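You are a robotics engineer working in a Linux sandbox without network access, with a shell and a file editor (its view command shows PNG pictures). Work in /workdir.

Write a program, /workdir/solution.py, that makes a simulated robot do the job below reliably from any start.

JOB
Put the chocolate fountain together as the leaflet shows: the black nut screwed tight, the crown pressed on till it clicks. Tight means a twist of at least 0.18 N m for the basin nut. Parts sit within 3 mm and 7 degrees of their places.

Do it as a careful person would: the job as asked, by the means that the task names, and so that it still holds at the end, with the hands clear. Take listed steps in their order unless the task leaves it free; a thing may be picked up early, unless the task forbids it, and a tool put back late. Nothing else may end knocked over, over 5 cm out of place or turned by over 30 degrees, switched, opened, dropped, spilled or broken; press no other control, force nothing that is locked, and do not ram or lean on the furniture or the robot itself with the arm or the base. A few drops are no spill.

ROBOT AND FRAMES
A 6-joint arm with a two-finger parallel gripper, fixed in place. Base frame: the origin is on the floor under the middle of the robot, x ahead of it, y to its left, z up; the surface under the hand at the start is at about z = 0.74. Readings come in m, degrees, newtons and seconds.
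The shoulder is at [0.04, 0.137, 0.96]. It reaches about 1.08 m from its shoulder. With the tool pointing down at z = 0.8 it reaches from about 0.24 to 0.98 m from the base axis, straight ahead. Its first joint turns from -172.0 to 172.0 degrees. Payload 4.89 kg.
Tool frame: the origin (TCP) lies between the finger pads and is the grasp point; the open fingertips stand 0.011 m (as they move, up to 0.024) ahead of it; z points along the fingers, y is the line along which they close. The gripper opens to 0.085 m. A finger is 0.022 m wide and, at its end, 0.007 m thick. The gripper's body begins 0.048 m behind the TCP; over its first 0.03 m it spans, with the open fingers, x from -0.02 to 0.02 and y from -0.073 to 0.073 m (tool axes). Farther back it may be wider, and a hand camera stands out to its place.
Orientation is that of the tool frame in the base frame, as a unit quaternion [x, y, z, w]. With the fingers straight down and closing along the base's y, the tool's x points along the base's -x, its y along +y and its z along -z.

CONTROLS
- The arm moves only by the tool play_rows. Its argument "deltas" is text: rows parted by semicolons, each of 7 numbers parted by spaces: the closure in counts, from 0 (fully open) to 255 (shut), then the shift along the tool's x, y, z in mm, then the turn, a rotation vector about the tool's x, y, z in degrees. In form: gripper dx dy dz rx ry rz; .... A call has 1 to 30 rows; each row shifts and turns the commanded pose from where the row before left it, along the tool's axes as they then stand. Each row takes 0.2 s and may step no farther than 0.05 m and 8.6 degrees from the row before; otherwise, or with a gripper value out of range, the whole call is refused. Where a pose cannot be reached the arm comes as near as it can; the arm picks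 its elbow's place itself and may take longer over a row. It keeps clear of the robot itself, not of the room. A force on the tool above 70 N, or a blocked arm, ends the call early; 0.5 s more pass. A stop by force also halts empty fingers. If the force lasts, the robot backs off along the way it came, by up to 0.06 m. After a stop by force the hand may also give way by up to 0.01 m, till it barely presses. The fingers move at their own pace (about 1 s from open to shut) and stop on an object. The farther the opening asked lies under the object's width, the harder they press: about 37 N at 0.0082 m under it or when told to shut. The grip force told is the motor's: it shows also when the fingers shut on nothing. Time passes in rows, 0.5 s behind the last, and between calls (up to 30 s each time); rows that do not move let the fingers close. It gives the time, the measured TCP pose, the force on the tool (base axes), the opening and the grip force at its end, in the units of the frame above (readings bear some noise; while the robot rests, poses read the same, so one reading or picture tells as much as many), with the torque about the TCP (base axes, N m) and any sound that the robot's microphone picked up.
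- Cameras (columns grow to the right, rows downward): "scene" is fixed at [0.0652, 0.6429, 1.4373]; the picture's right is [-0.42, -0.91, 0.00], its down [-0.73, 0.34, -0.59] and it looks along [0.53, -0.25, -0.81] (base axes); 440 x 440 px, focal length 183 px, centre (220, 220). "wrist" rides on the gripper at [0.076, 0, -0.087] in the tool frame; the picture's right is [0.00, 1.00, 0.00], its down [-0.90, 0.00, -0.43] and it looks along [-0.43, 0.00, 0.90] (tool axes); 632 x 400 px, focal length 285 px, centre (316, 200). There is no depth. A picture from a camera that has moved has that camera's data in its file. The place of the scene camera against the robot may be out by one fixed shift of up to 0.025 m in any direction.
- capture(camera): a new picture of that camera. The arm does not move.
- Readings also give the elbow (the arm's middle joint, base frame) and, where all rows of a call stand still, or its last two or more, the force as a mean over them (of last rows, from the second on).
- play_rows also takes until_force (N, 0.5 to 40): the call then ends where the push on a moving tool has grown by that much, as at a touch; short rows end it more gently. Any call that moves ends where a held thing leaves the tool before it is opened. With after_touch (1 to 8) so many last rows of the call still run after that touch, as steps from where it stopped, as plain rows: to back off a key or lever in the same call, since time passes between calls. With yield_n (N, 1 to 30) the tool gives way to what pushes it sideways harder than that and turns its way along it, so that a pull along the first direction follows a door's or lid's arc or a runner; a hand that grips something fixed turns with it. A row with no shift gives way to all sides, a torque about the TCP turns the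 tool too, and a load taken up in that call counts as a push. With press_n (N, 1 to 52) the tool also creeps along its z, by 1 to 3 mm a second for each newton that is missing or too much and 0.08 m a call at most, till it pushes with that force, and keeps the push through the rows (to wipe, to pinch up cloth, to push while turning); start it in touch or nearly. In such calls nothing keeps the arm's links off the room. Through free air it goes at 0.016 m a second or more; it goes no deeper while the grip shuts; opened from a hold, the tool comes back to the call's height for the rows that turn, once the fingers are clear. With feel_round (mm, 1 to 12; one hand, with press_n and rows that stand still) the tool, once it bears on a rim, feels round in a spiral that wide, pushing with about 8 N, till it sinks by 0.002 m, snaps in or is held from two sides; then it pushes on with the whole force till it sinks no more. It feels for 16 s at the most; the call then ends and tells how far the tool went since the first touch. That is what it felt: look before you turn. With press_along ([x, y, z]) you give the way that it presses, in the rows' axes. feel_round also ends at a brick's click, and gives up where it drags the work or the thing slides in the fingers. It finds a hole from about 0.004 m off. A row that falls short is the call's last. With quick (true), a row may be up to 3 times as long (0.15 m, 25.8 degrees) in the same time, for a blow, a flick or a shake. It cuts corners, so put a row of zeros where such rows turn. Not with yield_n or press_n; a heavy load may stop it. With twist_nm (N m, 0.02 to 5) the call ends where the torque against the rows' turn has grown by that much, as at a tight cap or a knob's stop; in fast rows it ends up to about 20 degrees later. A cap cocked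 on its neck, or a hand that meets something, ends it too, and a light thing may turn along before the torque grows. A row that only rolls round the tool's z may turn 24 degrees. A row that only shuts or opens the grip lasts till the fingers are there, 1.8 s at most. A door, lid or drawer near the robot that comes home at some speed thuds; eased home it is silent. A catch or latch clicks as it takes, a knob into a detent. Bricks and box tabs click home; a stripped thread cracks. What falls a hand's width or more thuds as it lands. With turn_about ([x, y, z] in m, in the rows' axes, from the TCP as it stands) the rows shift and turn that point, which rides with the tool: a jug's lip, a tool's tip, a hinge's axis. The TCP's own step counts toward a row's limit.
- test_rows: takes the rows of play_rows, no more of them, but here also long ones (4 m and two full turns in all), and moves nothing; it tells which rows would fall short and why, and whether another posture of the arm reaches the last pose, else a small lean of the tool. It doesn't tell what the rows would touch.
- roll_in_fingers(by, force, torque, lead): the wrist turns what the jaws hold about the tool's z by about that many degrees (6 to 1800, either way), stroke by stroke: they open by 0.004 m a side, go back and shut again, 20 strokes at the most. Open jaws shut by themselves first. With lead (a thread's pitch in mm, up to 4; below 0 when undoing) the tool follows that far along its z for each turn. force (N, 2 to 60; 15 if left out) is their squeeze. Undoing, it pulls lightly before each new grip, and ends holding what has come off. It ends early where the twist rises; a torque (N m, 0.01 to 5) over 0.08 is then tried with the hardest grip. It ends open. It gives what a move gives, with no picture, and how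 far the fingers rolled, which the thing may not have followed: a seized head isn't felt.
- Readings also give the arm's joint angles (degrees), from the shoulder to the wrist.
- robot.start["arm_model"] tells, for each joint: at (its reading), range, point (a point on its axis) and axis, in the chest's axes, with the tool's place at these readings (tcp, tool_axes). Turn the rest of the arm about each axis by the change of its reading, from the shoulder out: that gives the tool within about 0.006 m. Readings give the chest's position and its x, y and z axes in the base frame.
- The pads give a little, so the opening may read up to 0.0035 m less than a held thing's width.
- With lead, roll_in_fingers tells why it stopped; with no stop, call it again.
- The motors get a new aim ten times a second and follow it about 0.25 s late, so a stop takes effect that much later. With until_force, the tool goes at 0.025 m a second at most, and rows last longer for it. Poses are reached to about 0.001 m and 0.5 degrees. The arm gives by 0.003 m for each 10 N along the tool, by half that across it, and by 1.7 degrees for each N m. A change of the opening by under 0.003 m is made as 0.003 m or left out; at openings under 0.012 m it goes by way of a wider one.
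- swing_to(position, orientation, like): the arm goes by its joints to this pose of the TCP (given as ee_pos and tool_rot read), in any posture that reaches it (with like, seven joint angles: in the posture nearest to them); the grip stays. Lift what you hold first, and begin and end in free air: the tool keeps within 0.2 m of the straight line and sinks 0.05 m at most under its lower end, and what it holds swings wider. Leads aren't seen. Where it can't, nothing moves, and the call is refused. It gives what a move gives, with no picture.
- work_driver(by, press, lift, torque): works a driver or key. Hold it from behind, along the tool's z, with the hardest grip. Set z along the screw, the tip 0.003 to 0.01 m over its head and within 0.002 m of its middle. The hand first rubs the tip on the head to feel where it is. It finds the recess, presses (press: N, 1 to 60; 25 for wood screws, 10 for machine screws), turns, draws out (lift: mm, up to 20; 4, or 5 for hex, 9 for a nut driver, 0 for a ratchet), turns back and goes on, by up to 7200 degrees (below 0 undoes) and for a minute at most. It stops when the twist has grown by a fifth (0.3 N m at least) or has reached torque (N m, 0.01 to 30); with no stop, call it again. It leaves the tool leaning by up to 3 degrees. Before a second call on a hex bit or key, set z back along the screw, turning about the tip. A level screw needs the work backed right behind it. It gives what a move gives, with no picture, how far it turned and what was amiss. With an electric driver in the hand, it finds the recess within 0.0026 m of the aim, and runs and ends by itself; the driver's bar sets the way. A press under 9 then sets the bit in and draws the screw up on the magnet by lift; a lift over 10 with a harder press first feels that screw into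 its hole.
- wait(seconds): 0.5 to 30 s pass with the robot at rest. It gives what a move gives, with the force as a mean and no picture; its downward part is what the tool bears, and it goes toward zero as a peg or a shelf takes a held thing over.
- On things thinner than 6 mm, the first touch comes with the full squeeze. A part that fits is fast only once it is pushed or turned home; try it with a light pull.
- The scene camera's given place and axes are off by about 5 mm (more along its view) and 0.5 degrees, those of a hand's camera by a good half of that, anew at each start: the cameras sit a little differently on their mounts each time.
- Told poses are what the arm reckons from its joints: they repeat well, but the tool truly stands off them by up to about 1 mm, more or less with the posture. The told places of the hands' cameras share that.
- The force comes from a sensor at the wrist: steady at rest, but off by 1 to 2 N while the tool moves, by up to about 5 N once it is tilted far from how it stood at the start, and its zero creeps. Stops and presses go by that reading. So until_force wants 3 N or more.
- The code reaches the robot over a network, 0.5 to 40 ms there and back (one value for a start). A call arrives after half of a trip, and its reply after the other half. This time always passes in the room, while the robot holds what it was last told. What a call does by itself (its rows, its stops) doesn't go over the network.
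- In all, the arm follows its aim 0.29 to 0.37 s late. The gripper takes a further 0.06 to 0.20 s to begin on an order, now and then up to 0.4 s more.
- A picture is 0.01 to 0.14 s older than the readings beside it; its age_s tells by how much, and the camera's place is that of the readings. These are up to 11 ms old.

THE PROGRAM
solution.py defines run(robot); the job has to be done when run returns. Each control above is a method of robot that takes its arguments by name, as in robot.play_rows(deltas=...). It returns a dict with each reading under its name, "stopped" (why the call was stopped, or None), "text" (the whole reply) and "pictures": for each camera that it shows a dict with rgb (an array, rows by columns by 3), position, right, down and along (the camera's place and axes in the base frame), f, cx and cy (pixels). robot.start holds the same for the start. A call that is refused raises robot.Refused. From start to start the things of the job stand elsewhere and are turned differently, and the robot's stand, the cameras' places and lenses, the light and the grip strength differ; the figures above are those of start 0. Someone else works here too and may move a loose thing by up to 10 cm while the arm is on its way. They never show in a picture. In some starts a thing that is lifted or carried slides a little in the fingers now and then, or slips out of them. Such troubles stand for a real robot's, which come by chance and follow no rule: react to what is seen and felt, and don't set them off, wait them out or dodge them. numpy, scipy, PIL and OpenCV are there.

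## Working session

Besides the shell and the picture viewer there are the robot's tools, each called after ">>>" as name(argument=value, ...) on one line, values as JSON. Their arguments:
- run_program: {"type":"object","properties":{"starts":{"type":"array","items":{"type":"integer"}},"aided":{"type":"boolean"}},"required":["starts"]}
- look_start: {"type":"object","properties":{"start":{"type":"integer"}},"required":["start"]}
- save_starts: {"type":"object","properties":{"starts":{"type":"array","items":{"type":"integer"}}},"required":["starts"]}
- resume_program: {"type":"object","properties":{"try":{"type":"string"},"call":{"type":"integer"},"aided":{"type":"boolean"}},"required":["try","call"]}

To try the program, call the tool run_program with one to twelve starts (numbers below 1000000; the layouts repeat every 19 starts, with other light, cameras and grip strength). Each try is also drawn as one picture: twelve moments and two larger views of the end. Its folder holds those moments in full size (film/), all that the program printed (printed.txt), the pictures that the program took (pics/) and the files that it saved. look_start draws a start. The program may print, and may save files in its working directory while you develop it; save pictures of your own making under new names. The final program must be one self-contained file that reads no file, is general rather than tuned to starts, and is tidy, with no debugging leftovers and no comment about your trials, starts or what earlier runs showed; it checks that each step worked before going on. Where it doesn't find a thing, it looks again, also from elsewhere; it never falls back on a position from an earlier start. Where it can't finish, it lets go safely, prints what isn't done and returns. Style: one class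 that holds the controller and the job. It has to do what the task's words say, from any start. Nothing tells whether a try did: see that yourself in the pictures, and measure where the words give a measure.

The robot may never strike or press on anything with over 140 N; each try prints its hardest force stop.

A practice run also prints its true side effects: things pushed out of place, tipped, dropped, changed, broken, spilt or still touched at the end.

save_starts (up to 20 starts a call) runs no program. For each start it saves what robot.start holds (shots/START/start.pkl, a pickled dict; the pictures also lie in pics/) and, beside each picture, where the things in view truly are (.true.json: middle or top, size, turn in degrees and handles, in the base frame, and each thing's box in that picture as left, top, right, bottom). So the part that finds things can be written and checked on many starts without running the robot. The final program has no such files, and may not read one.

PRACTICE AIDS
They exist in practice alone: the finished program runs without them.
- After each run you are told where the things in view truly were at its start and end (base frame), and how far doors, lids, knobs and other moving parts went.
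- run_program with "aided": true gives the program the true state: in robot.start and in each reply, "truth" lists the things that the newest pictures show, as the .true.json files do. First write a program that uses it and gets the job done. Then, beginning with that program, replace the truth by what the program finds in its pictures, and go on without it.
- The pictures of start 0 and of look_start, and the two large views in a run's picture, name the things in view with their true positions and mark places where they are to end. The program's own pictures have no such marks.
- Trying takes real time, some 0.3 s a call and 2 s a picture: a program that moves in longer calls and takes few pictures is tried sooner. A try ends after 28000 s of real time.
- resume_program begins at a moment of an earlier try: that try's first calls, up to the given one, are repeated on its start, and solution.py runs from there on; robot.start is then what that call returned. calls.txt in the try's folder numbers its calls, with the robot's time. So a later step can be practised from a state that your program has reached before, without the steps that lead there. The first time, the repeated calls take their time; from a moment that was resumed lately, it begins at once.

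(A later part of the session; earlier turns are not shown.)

View /workdir/dev/scenes0.png

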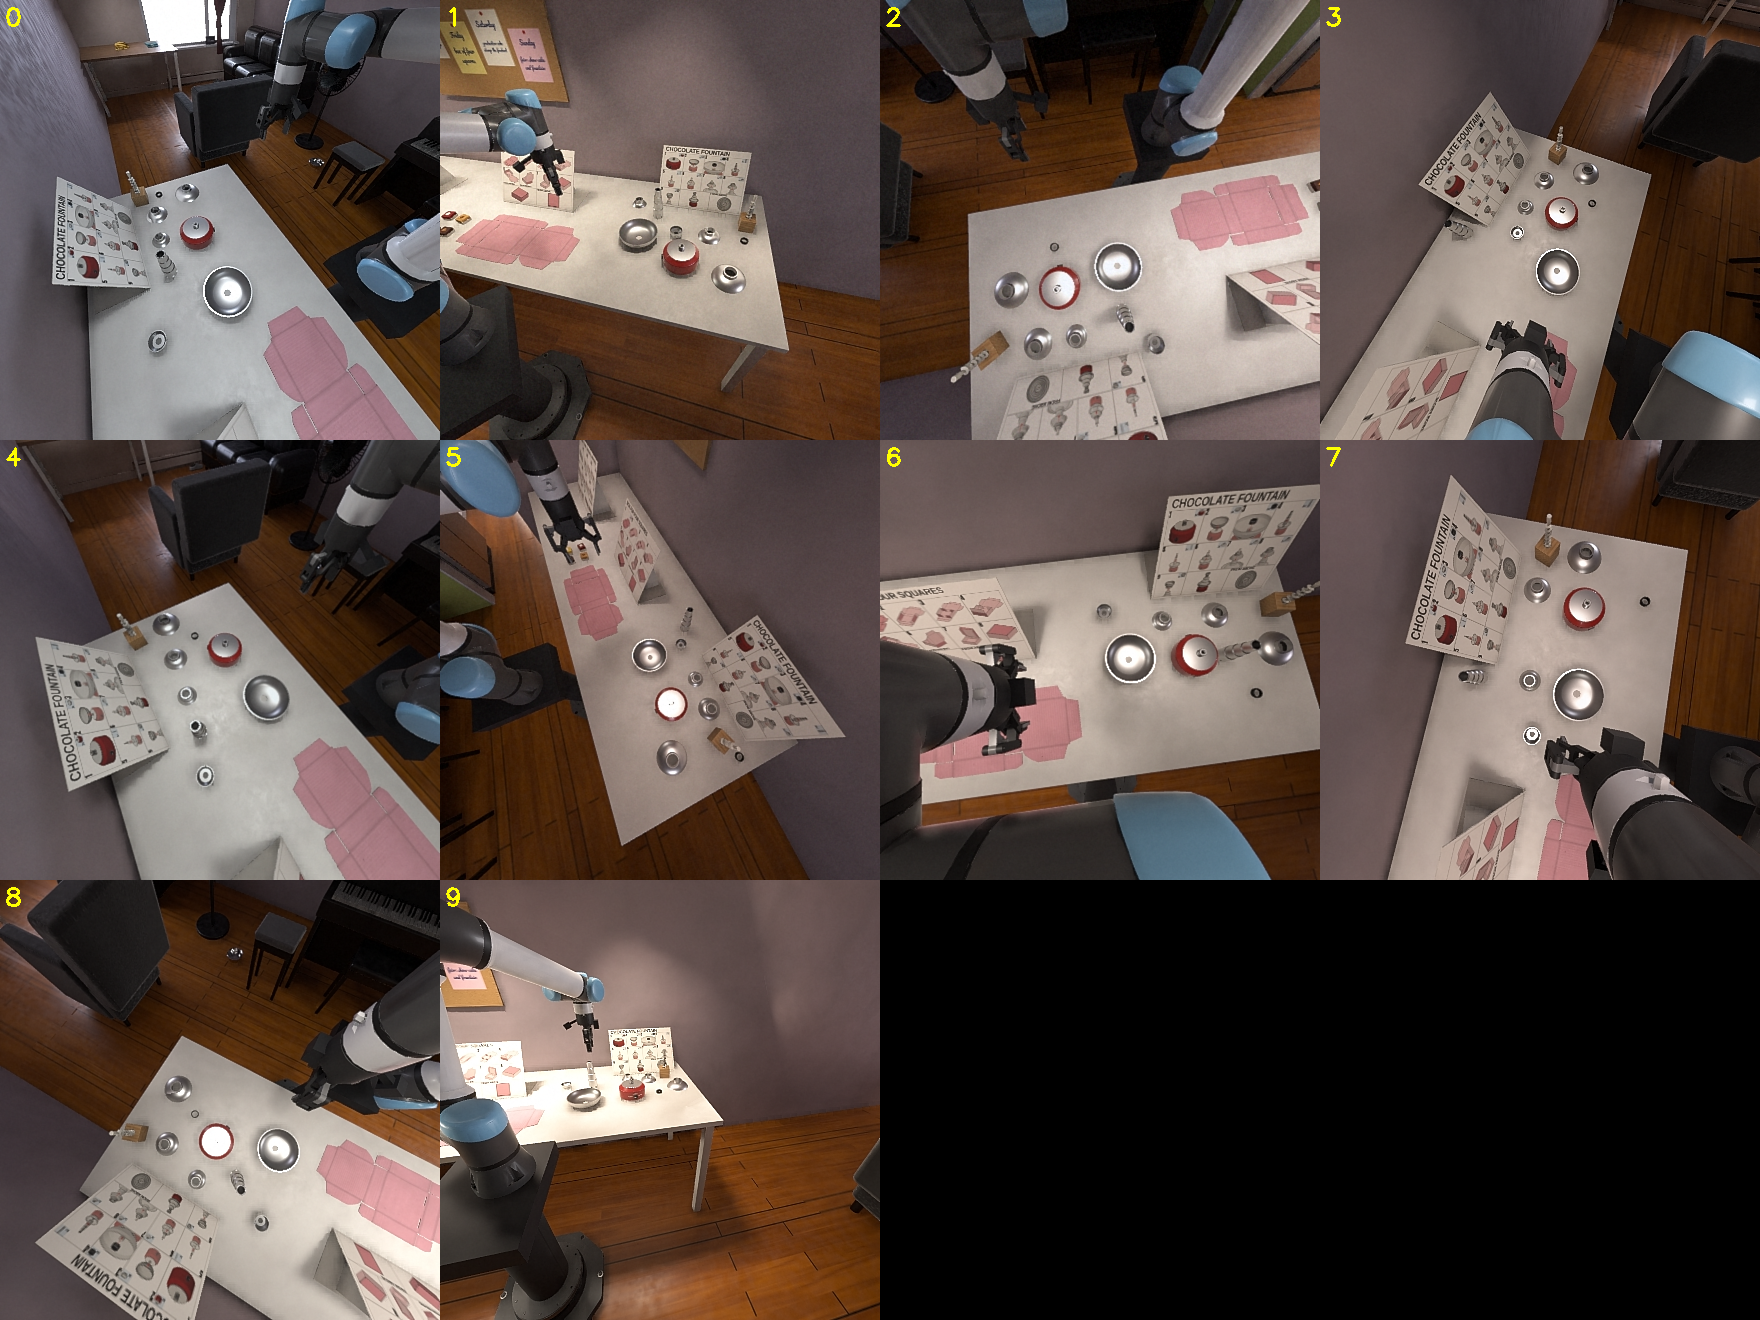

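View /workdir/dev/scenes1.png

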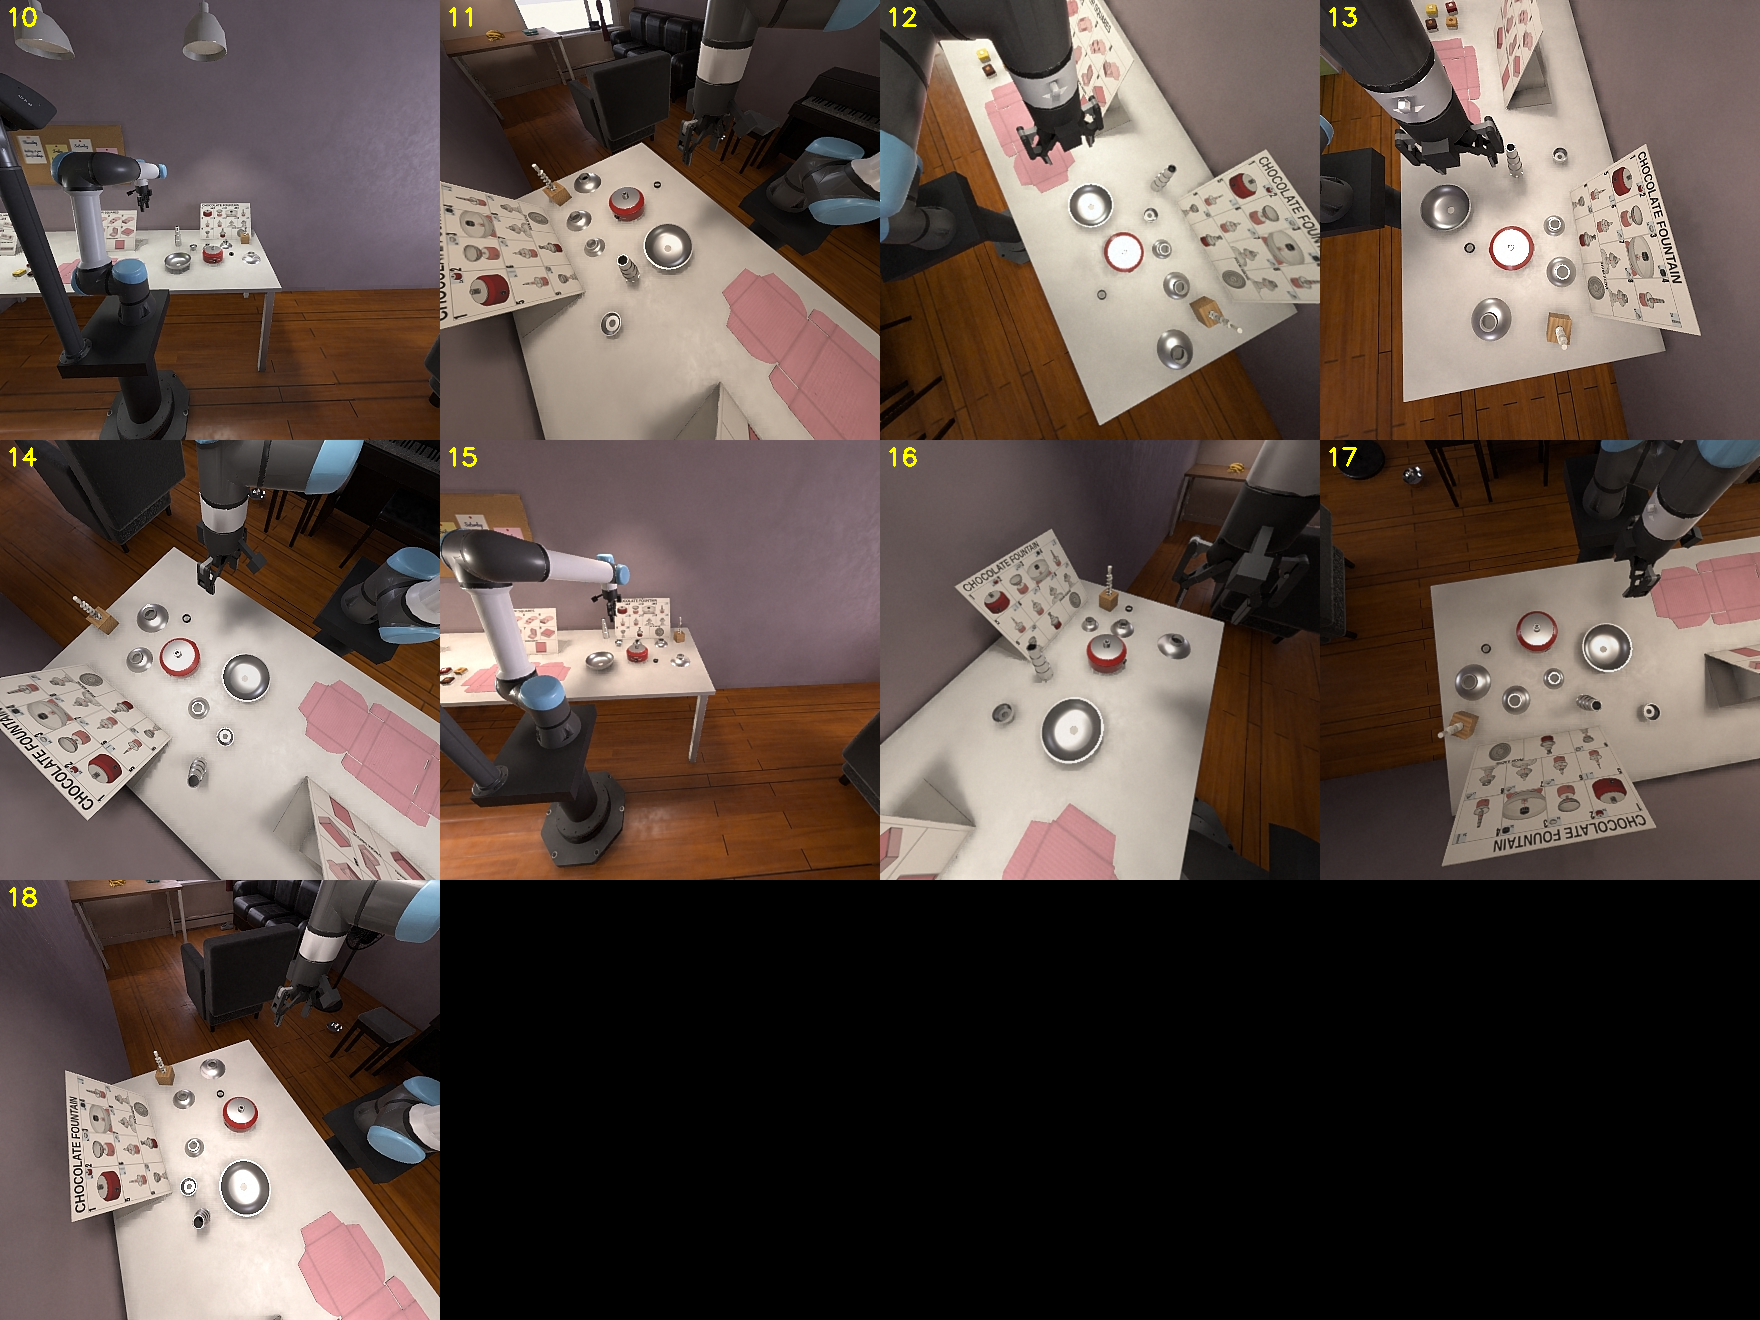

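View /workdir/dev/wrists.png

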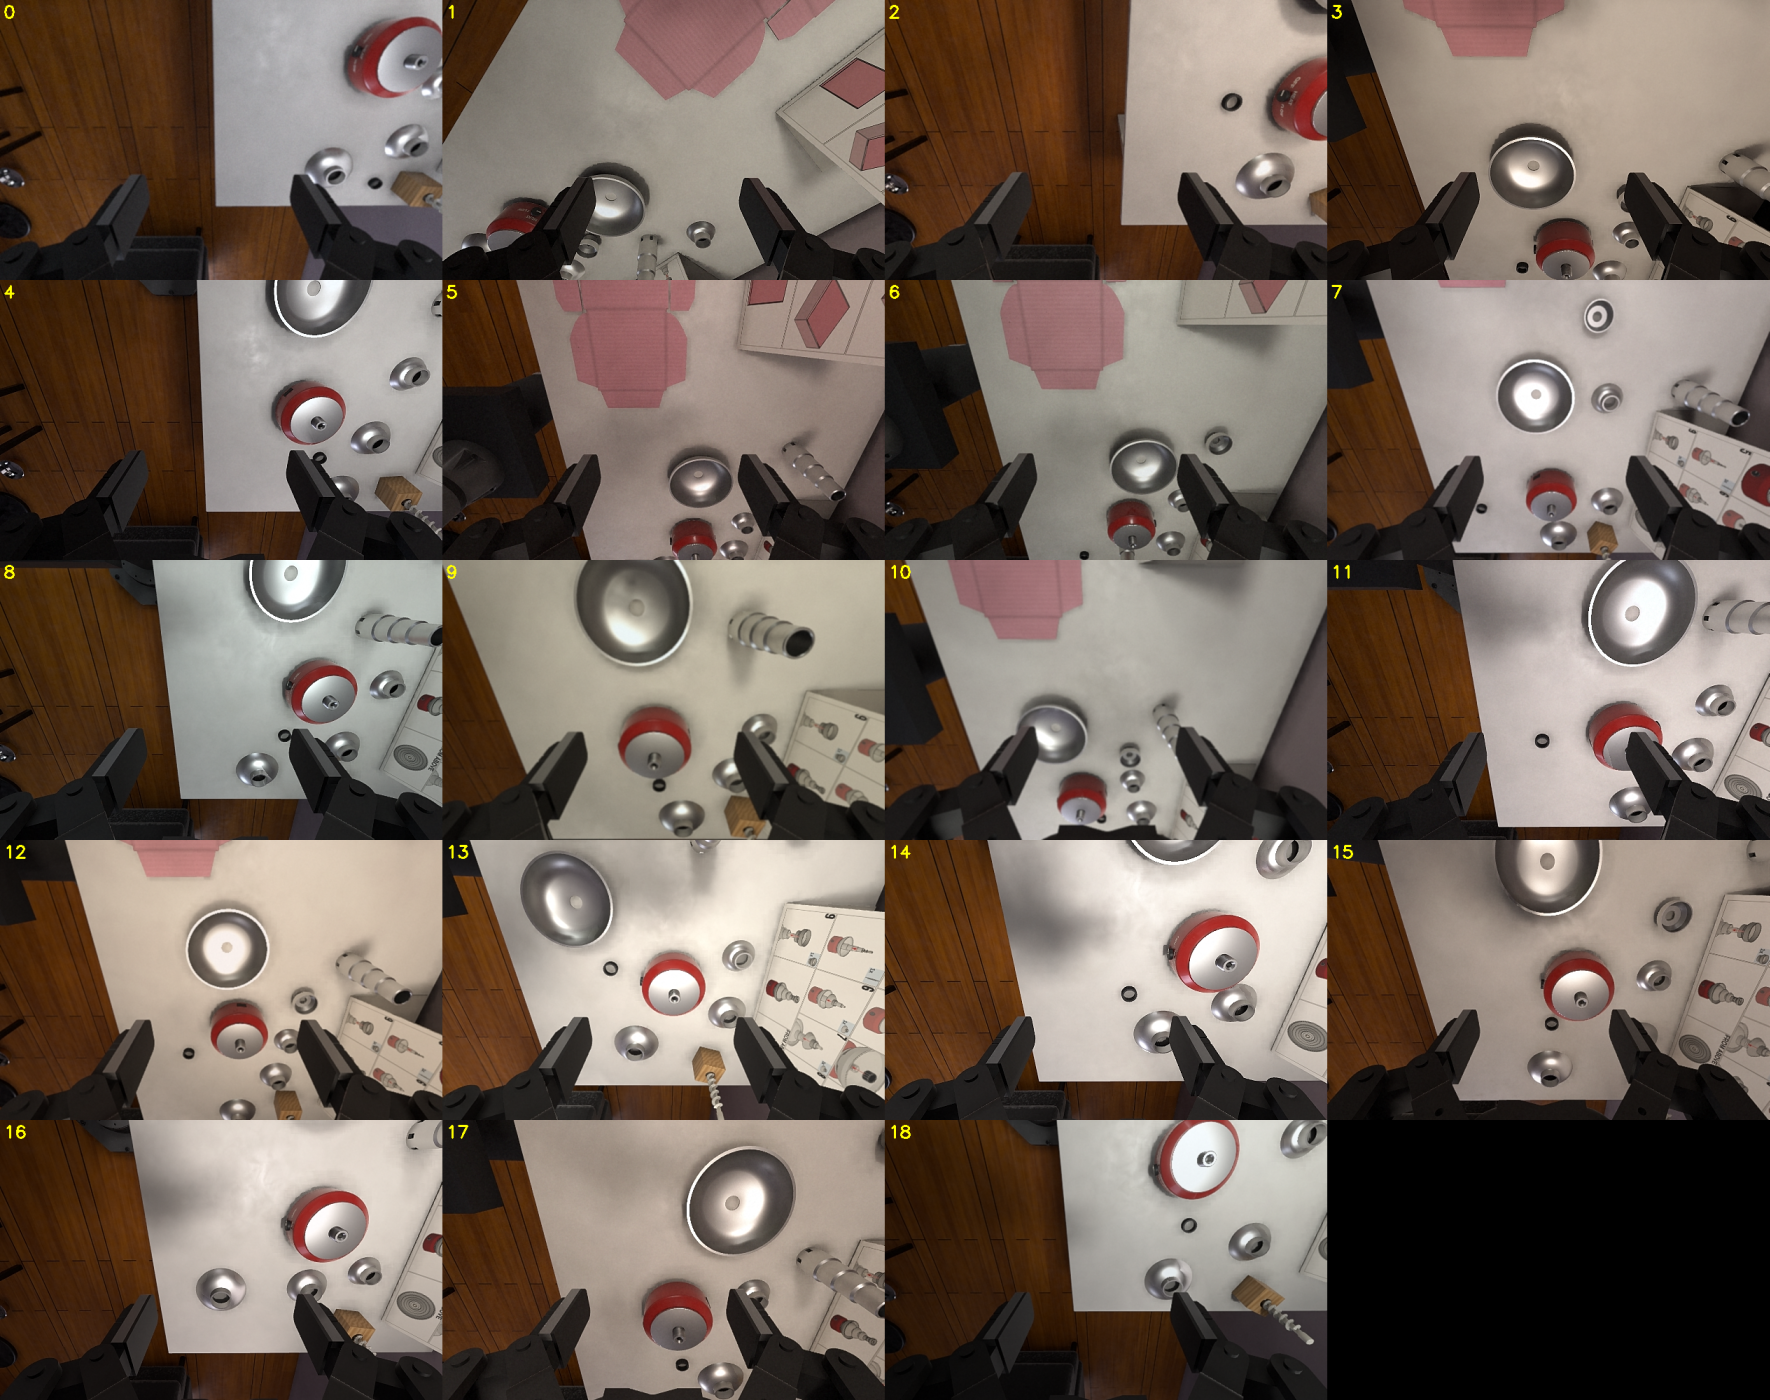

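```bash
cd /workdir; cat > dev/lib.py <<'E'
import numpy as np, math, pickle, time
from scipy.spatial.transform import Rotation as Rot
CAM_P=np.array([0.076,0,-0.087])
CAM_R=np.array([[0,1,0],[-0.9028,0,-0.4299],[-0.4299,0,0.9028]]).T  # columns right, down, along
def unit(v):
    v=np.asarray(v,float); return v/np.linalg.norm(v)
def down(yaw):
    """tool pointing down, tool x along heading yaw (deg)"""
    a=math.radians(yaw); x=np.array([math.cos(a),math.sin(a),0]); z=np.array([0,0,-1.])
    return np.column_stack([x,np.cross(z,x),z])
def cam_pose(eye,target,up):
    al=unit(np.subtract(target,eye)); dn=-np.asarray(up,float); dn=unit(dn-al*(dn@al)); rt=np.cross(dn,al)
    R=np.column_stack([rt,dn,al])@CAM_R.T
    R=Rot.from_matrix(R).as_matrix()
    return np.asarray(eye)-R@CAM_P,R
class Arm:
    def __init__(s,robot):
        s.r=robot; s.last=robot.start; s.grip=0; s.n=0; s.log=[]
        s.sync()
    def sync(s):
        s.p=np.array(s.last['ee_pos']); s.R=Rot.from_quat(s.last['tool_rot']).as_matrix()
    def show(s,tag=''):
        l=s.last
        print(tag,'t',l['clock'],'pos',l['ee_pos'],'rot',l['tool_rot'],'F',l['force'],'T',l['ft_torque'],'gap',l['finger_gap'],l['gripper_force'],'q',l['joint angles'],'stop',l['stopped'])
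    def rows(s,p,R,step=0.04,turn=8.0):
        rv=Rot.from_matrix(s.R.T@R).as_rotvec()
        n=max(1,int(math.ceil(max(np.linalg.norm(p-s.p)/step,math.degrees(np.linalg.norm(rv))/turn))))
        out=[];Rk=s.R
        for k in range(n):
            d=Rk.T@(p-s.p)/n*1000
            out.append([s.grip,*d,*np.degrees(rv/n)]); Rk=Rk@Rot.from_rotvec(rv/n).as_matrix()
        return out
    def play(s,rows,**kw):
        txt='; '.join('%d '%r[0]+' '.join('%.3f'%v for v in r[1:]) for r in rows)
        s.last=s.r.play_rows(deltas=txt,**kw); return s.last
    def move(s,p,R=None,step=0.04,**kw):
        p=np.array(p,float); R=s.R if R is None else R
        rows=s.rows(p,R,step)
        for i in range(0,len(rows),30):
            s.play(rows[i:i+30],**kw)
            if s.last['stopped']: s.sync(); return s.last
        s.p,s.R=p,R
        return s.last
    def swing(s,p,R,**kw):
        s.last=s.r.swing_to(position=[float(v) for v in p],orientation=[float(v) for v in Rot.from_matrix(R).as_quat()],**kw); s.sync(); return s.last
    def snap(s,tag,cam='wrist'):
        r=s.r.capture(camera=cam); pic=r['pictures'][cam]
        pickle.dump(dict(pic=pic,truth=r.get('truth'),ee=s.last['ee_pos'],rot=s.last['tool_rot']),open(f'{tag}.pkl','wb'))
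        return pic
E
python3 - <<'E'
import pickle,numpy as np
d=pickle.load(open('/workdir/shots/0/start.pkl','rb'));p=d['pictures']['scene']
for u,v in [(150,288),(148,212),(86,287)]:
    r=p['along']+p['right']*(u-p['cx'])/p['f']+p['down']*(v-p['cy'])/p['f']
    print(p['position']+r*(0.74-p['position'][2])/r[2])
E
cat > dev/ex1.py <<'E'
def run(robot):
    a=Arm(robot)
    print(robot.start.keys()); print(robot.start.get('truth'))
    a.move([0.5,0.4,1.15],down(180)); a.show('m'); print(a.last['text']); print(a.last.keys(), a.last['pictures'].keys())
    a.move([0.5,0.4,1.15],down(90)); a.show('m')
    p,R=cam_pose([0.50,0.50,1.10],[0.52,0.83,0.88],[0,0,1])
    a.move(p,R); a.show('leaf'); a.snap('leaf0')
    for i,(x,z) in enumerate([(0.43,0.95),(0.61,0.95),(0.61,0.84),(0.43,0.84)]):
        p,R=cam_pose([x,0.62,z+0.14],[x,0.83,z-0.02],[0,0,1])
        a.move(p,R); a.show('leaf'); a.snap('leaf%d'%(i+1))
E
cat dev/lib.py dev/ex1.py > solution.py
python3 - <<'E'
import sys; sys.path.insert(0,'/workdir/dev')
from lib import *
print(cam_pose([0.50,0.50,1.10],[0.52,0.83,0.88],[0,0,1]))
print(cam_pose([0.43,0.62,0.98],[0.43,0.83,0.82],[0,0,1]))
E
```

```text
[0.35221006 0.79524508 0.74      ]
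[0.71682205 0.72480297 0.74      ]
[0.45678892 1.01014164 0.74      ]
(array([0.5045555 , 0.57516568, 1.01239653]), array([[ 8.60588619e-03,  9.98168497e-01,  5.98798051e-02],
       [ 1.41997122e-01, -6.04950604e-02,  9.88016784e-01],
       [ 9.89829660e-01, -2.22044605e-16, -1.42257667e-01]]))
(array([0.43      , 0.68955402, 0.88776531]), array([[-1.66533454e-16,  1.00000000e+00, -1.11022302e-16],
       [ 2.05193893e-01,  1.66533454e-16,  9.78721343e-01],
       [ 9.78721343e-01,  1.11022302e-16, -2.05193893e-01]]))
```

```bash
cd /workdir; cat > dev/ex1.py <<'E'
def run(robot):
    a=Arm(robot)
    print(robot.start.keys()); print(robot.start.get('truth'))
    a.move([0.5,0.4,1.15],down(180)); a.show('m'); print(a.last['text']); print(a.last.keys(), a.last['pictures'].keys())
    a.move([0.5,0.4,1.15],down(-100)); a.show('m')
    e=unit([0.365,-0.07,0]); n=np.array([e[1],-e[0],0]); c=np.array([0.535,0.76,0.74])
    Z=np.array([0,0,1.])
    p,R=cam_pose(c+n*0.22+Z*0.36,c-n*0.09+Z*0.19,-Z)
    print(p,R[:,2])
    a.move(p,R); a.show('leaf'); a.snap('leaf0')
    for i,(x,z) in enumerate([(-0.09,0.24),(0.09,0.24),(0.09,0.12),(-0.09,0.12)]):
        t=c+e*x-n*z*0.35+Z*z
        p,R=cam_pose(t+n*0.17+Z*(0.11 if z>0.2 else 0.19),t,-Z)
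        print(p,R[:,2])
        a.move(p,R); a.show('leaf'); a.snap('leaf%d'%(i+1))
E
cat dev/lib.py dev/ex1.py > solution.py
python3 - <<'E'
import sys; sys.path.insert(0,'/workdir/dev')
from lib import *
e=unit([0.365,-0.07,0]); n=np.array([e[1],-e[0],0]); c=np.array([0.535,0.76,0.74])
Z=np.array([0,0,1.])
print(cam_pose(c+n*0.22+Z*0.36,c-n*0.09+Z*0.19,-Z))
for i,(x,z) in enumerate([(-0.09,0.24),(0.09,0.24),(0.09,0.12),(-0.09,0.12)]):
        t=c+e*x-n*z*0.35+Z*z
        p,R=cam_pose(t+n*0.17+Z*(0.11 if z>0.2 else 0.19),t,-Z)
        print(p,R[:,2],(p-c)@n)
E
```

```text
(array([0.51475836, 0.6544543 , 1.07388855]), array([[-1.52768123e-01, -9.82102279e-01,  1.10168116e-01],
       [-7.96576642e-01,  1.88348382e-01,  5.74448032e-01],
       [-5.84916708e-01, -5.55111512e-17, -8.11093364e-01]]))
[0.45119462 0.80085272 1.05578365] [ 0.09878052  0.51506987 -0.85143728] -0.024336943653668848
[0.62797303 0.76695001 1.05578365] [ 0.09878052  0.51506987 -0.85143728] -0.0243369436536688
[0.61763047 0.71302095 0.98792462] [ 0.05304316  0.27658221 -0.95952525] 0.030574913781843814
[0.44085206 0.74692366 0.98792462] [ 0.05304316  0.27658221 -0.95952525] 0.030574913781843783
```

>>> run_program(starts=[0], aided=true)

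```text
start 0: the program ran to its end; ended at 13 s after 12 calls; force stops 0; side effects: none; picture: runs/002_start0/film.png
truly, at the start (base frame, m): fountain base middle [0.492, 0.537, 0.788], turned -12.0 degrees; fountain basin middle [0.223, 0.529, 0.761], turned -45.0 degrees; fountain tower middle [0.386, 0.692, 0.819], turned 11.0 degrees; white auger middle [0.809, 0.721, 0.835], turned -95.0 degrees; large fountain tier middle [0.766, 0.495, 0.761], turned 36.0 degrees; medium fountain tier middle [0.689, 0.673, 0.758], turned -81.0 degrees; small fountain tier middle [0.542, 0.691, 0.756], turned 176.0 degrees; basin nut middle [0.813, 0.632, 0.746], turned -145.0 degrees; fountain crown middle [0.182, 0.787, 0.756], turned -41.0 degrees
truly, at the end (base frame, m): fountain base middle [0.492, 0.537, 0.788], turned -12.0 degrees; fountain basin middle [0.223, 0.529, 0.761], turned -45.0 degrees; fountain tower middle [0.386, 0.692, 0.819], turned 11.0 degrees; large fountain tier middle [0.766, 0.495, 0.761], turned 36.0 degrees; medium fountain tier middle [0.689, 0.673, 0.758], turned -81.0 degrees; small fountain tier middle [0.542, 0.691, 0.756], turned 176.0 degrees; fountain crown middle [0.182, 0.787, 0.756], turned -41.0 degrees; fountain leaflet middle [0.564, 0.876, 0.873], turned 2.0 degrees; auger stand middle [0.809, 0.721, 0.773], turned -5.0 degrees
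0, 'foot_top_z': [0.74, 0.753]}, {'name': 'fountain crown', 'centre': [0.182, 0.787, 0.756], 'size': [0.056, 0.056, 0.032], 'yaw': -41.0, 'tilt': 0, 'foot_top_z': [0.74, 0.772]}]
m t 1.9 pos [0.4998, 0.3998, 1.15] rot [0.0, 1.0, -0.001, 0.001] F [0.4, -0.2, 0.3] T [0.04, 0.04, 0.0] gap 0.0852 0.0 q [29.3, 11.9, 0.0, 75.7, 87.6, 90.1, 29.3] stop None
clock: 1.9
ee_pos: [0.4998, 0.3998, 1.15]
tool_rot: [0.0, 1.0, -0.001, 0.001]
force: [0.4, -0.2, 0.3]
ft_torque: [0.04, 0.04, 0.0]
finger_gap: 0.0852
gripper_force: 0.0
joint angles: [29.3, 11.9, 0.0, 75.7, 87.6, 90.1, 29.3]
elbow: [0.133, 0.049, 1.3759]
joints allow a turn about the tool's z of: [140.0, -200.0]
chest position: [-0.0001, 0.0001, 0.9599]
chest axes: [[1.0, 0.0001, 0.0], [-0.0001, 1.0, 0.0], [0.0, 0.0, 1.0]]
dict_keys(['stopped', 'text', 'clock', 'ee_pos', 'tool_rot', 'force', 'ft_torque', 'finger_gap', 'gripper_force', 'joint angles', 'elbow', "joints allow a turn about the tool's z of", 'chest position', 'chest axes', 'truth', 'pictures']) dict_keys([])
m t 4.8 pos [0.4995, 0.4001, 1.1503] rot [-0.643, 0.766, 0.001, 0.0] F [0.3, -0.6, 0.1] T [0.08, 0.02, 0.0] gap 0.0852 0.0 q [29.2, 11.9, 0.0, 75.7, 87.6, 89.9, -50.8] stop None
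[0.51475836 0.6544543  1.07388855] [ 0.11016812  0.57444803 -0.81109336]
leaf t 6.9 pos [0.5142, 0.6542, 1.0746] rot [-0.607, 0.734, 0.193, 0.236] F [0.5, 0.4, 1.2] T [-0.11, 0.05, 0.03] gap 0.0852 0.1 q [38.8, 27.1, 0.0, 79.9, 135.6, 68.1, -34.6] stop None
[0.45119462 0.80085272 1.05578365] [ 0.09878052  0.51506987 -0.85143728]
leaf t 8.6 pos [0.4511, 0.8004, 1.0555] rot [-0.613, 0.742, 0.173, 0.212] F [0.1, 0.3, 1.0] T [-0.06, 0.01, 0.01] gap 0.0852 0.0 q [51.5, 41.6, 0.0, 57.8, 128.2, 76.0, -24.1] stop None
[0.62797303 0.76695001 1.05578365] [ 0.09878052  0.51506987 -0.85143728]
leaf t 10.3 pos [0.6279, 0.7659, 1.0562] rot [-0.613, 0.741, 0.174, 0.21] F [0.9, 0.2, 0.9] T [-0.09, 0.11, 0.06] gap 0.0852 0.2 q [40.5, 55.0, 0.0, 32.7, 113.4, 70.9, -34.3] stop None
[0.61763047 0.71302095 0.98792462] [ 0.05304316  0.27658221 -0.95952525]
leaf t 11.6 pos [0.6176, 0.713, 0.9881] rot [-0.631, 0.762, 0.091, 0.112] F [0.4, 0.7, 0.6] T [-0.12, 0.06, 0.02] gap 0.0852 0.1 q [40.7, 54.0, 0.0, 37.8, 105.0, 79.9, -37.4] stop None
[0.44085206 0.74692366 0.98792462] [ 0.05304316  0.27658221 -0.95952525]
leaf t 13.3 pos [0.441, 0.7469, 0.9876] rot [-0.631, 0.763, 0.091, 0.112] F [0.1, 0.4, 0.1] T [-0.03, 0.02, -0.01] gap 0.0852 0.1 q [51.6, 41.4, 0.0, 61.1, 117.3, 82.6, -26.6] stop None
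```

```bash
cd /workdir; ls -R runs/002_start0 | head -60; cat runs/002_start0/calls.txt | cut -c1-200; python3 - <<'E'
import pickle,cv2,numpy as np,glob
for f in sorted(glob.glob('/workdir/runs/002_start0/**/leaf*.pkl',recursive=True)):
    d=pickle.load(open(f,'rb'))
    cv2.imwrite('/workdir/dev/'+f.split('/')[-1][:-4]+'.png',cv2.resize(d['pic']['rgb'][::-1,::-1,::-1],None,fx=2.5,fy=2.5,interpolation=cv2.INTER_CUBIC))
    print([t for t in d['truth'] if 'leaf' in t['name'] or 'stand' in t['name']])
E
```

```text
runs/002_start0:
calls.txt
film
film.png
leaf0.pkl
leaf1.pkl
leaf2.pkl
leaf3.pkl
leaf4.pkl
pics
printed.txt
solution.py

runs/002_start0/film:
00_0s.png
01_0s.png
02_7s.png
03_7s.png
04_7s.png
05_7s.png
06_13s.png
07_13s.png
08_13s.png
09_13s.png
10_13s.png
11_13s.png

runs/002_start0/pics:
000_scene.json
000_scene.png
000_wrist.json
000_wrist.png
005_wrist.json
005_wrist.png
007_wrist.json
007_wrist.png
009_wrist.json
009_wrist.png
011_wrist.json
011_wrist.png
014_wrist.json
014_wrist.png
1 1.9 s play_rows
2 4.8 s play_rows
3 6.9 s play_rows
4 6.9 s capture
5 8.6 s play_rows
6 8.6 s capture
7 10.3 s play_rows
8 10.3 s capture
9 11.6 s play_rows
10 11.6 s capture
11 13.3 s play_rows
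12 13.3 s capture
[{'name': 'fountain leaflet', 'centre': [0.564, 0.876, 0.873], 'size': [0.42, 0.193, 0.265], 'yaw': 2.0, 'tilt': 0, 'foot_top_z': [0.74, 1.005]}, {'name': 'auger stand', 'centre': [0.809, 0.721, 0.773], 'size': [0.064, 0.064, 0.066], 'yaw': -5.0, 'tilt': 0, 'foot_top_z': [0.74, 0.806]}]
[{'name': 'fountain leaflet', 'centre': [0.564, 0.876, 0.873], 'size': [0.42, 0.193, 0.265], 'yaw': 2.0, 'tilt': 0, 'foot_top_z': [0.74, 1.005]}]
[{'name': 'fountain leaflet', 'centre': [0.564, 0.876, 0.873], 'size': [0.42, 0.193, 0.265], 'yaw': 2.0, 'tilt': 0, 'foot_top_z': [0.74, 1.005]}, {'name': 'auger stand', 'centre': [0.809, 0.721, 0.773], 'size': [0.064, 0.064, 0.066], 'yaw': -5.0, 'tilt': 0, 'foot_top_z': [0.74, 0.806]}]
[{'name': 'fountain leaflet', 'centre': [0.564, 0.876, 0.873], 'size': [0.42, 0.193, 0.265], 'yaw': 2.0, 'tilt': 0, 'foot_top_z': [0.74, 1.005]}, {'name': 'auger stand', 'centre': [0.809, 0.721, 0.773], 'size': [0.064, 0.064, 0.066], 'yaw': -5.0, 'tilt': 0, 'foot_top_z': [0.74, 0.806]}]
[{'name': 'fountain leaflet', 'centre': [0.564, 0.876, 0.873], 'size': [0.42, 0.193, 0.265], 'yaw': 2.0, 'tilt': 0, 'foot_top_z': [0.74, 1.005]}, {'name': 'auger stand', 'centre': [0.809, 0.721, 0.773], 'size': [0.064, 0.064, 0.066], 'yaw': -5.0, 'tilt': 0, 'foot_top_z': [0.74, 0.806]}]
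```

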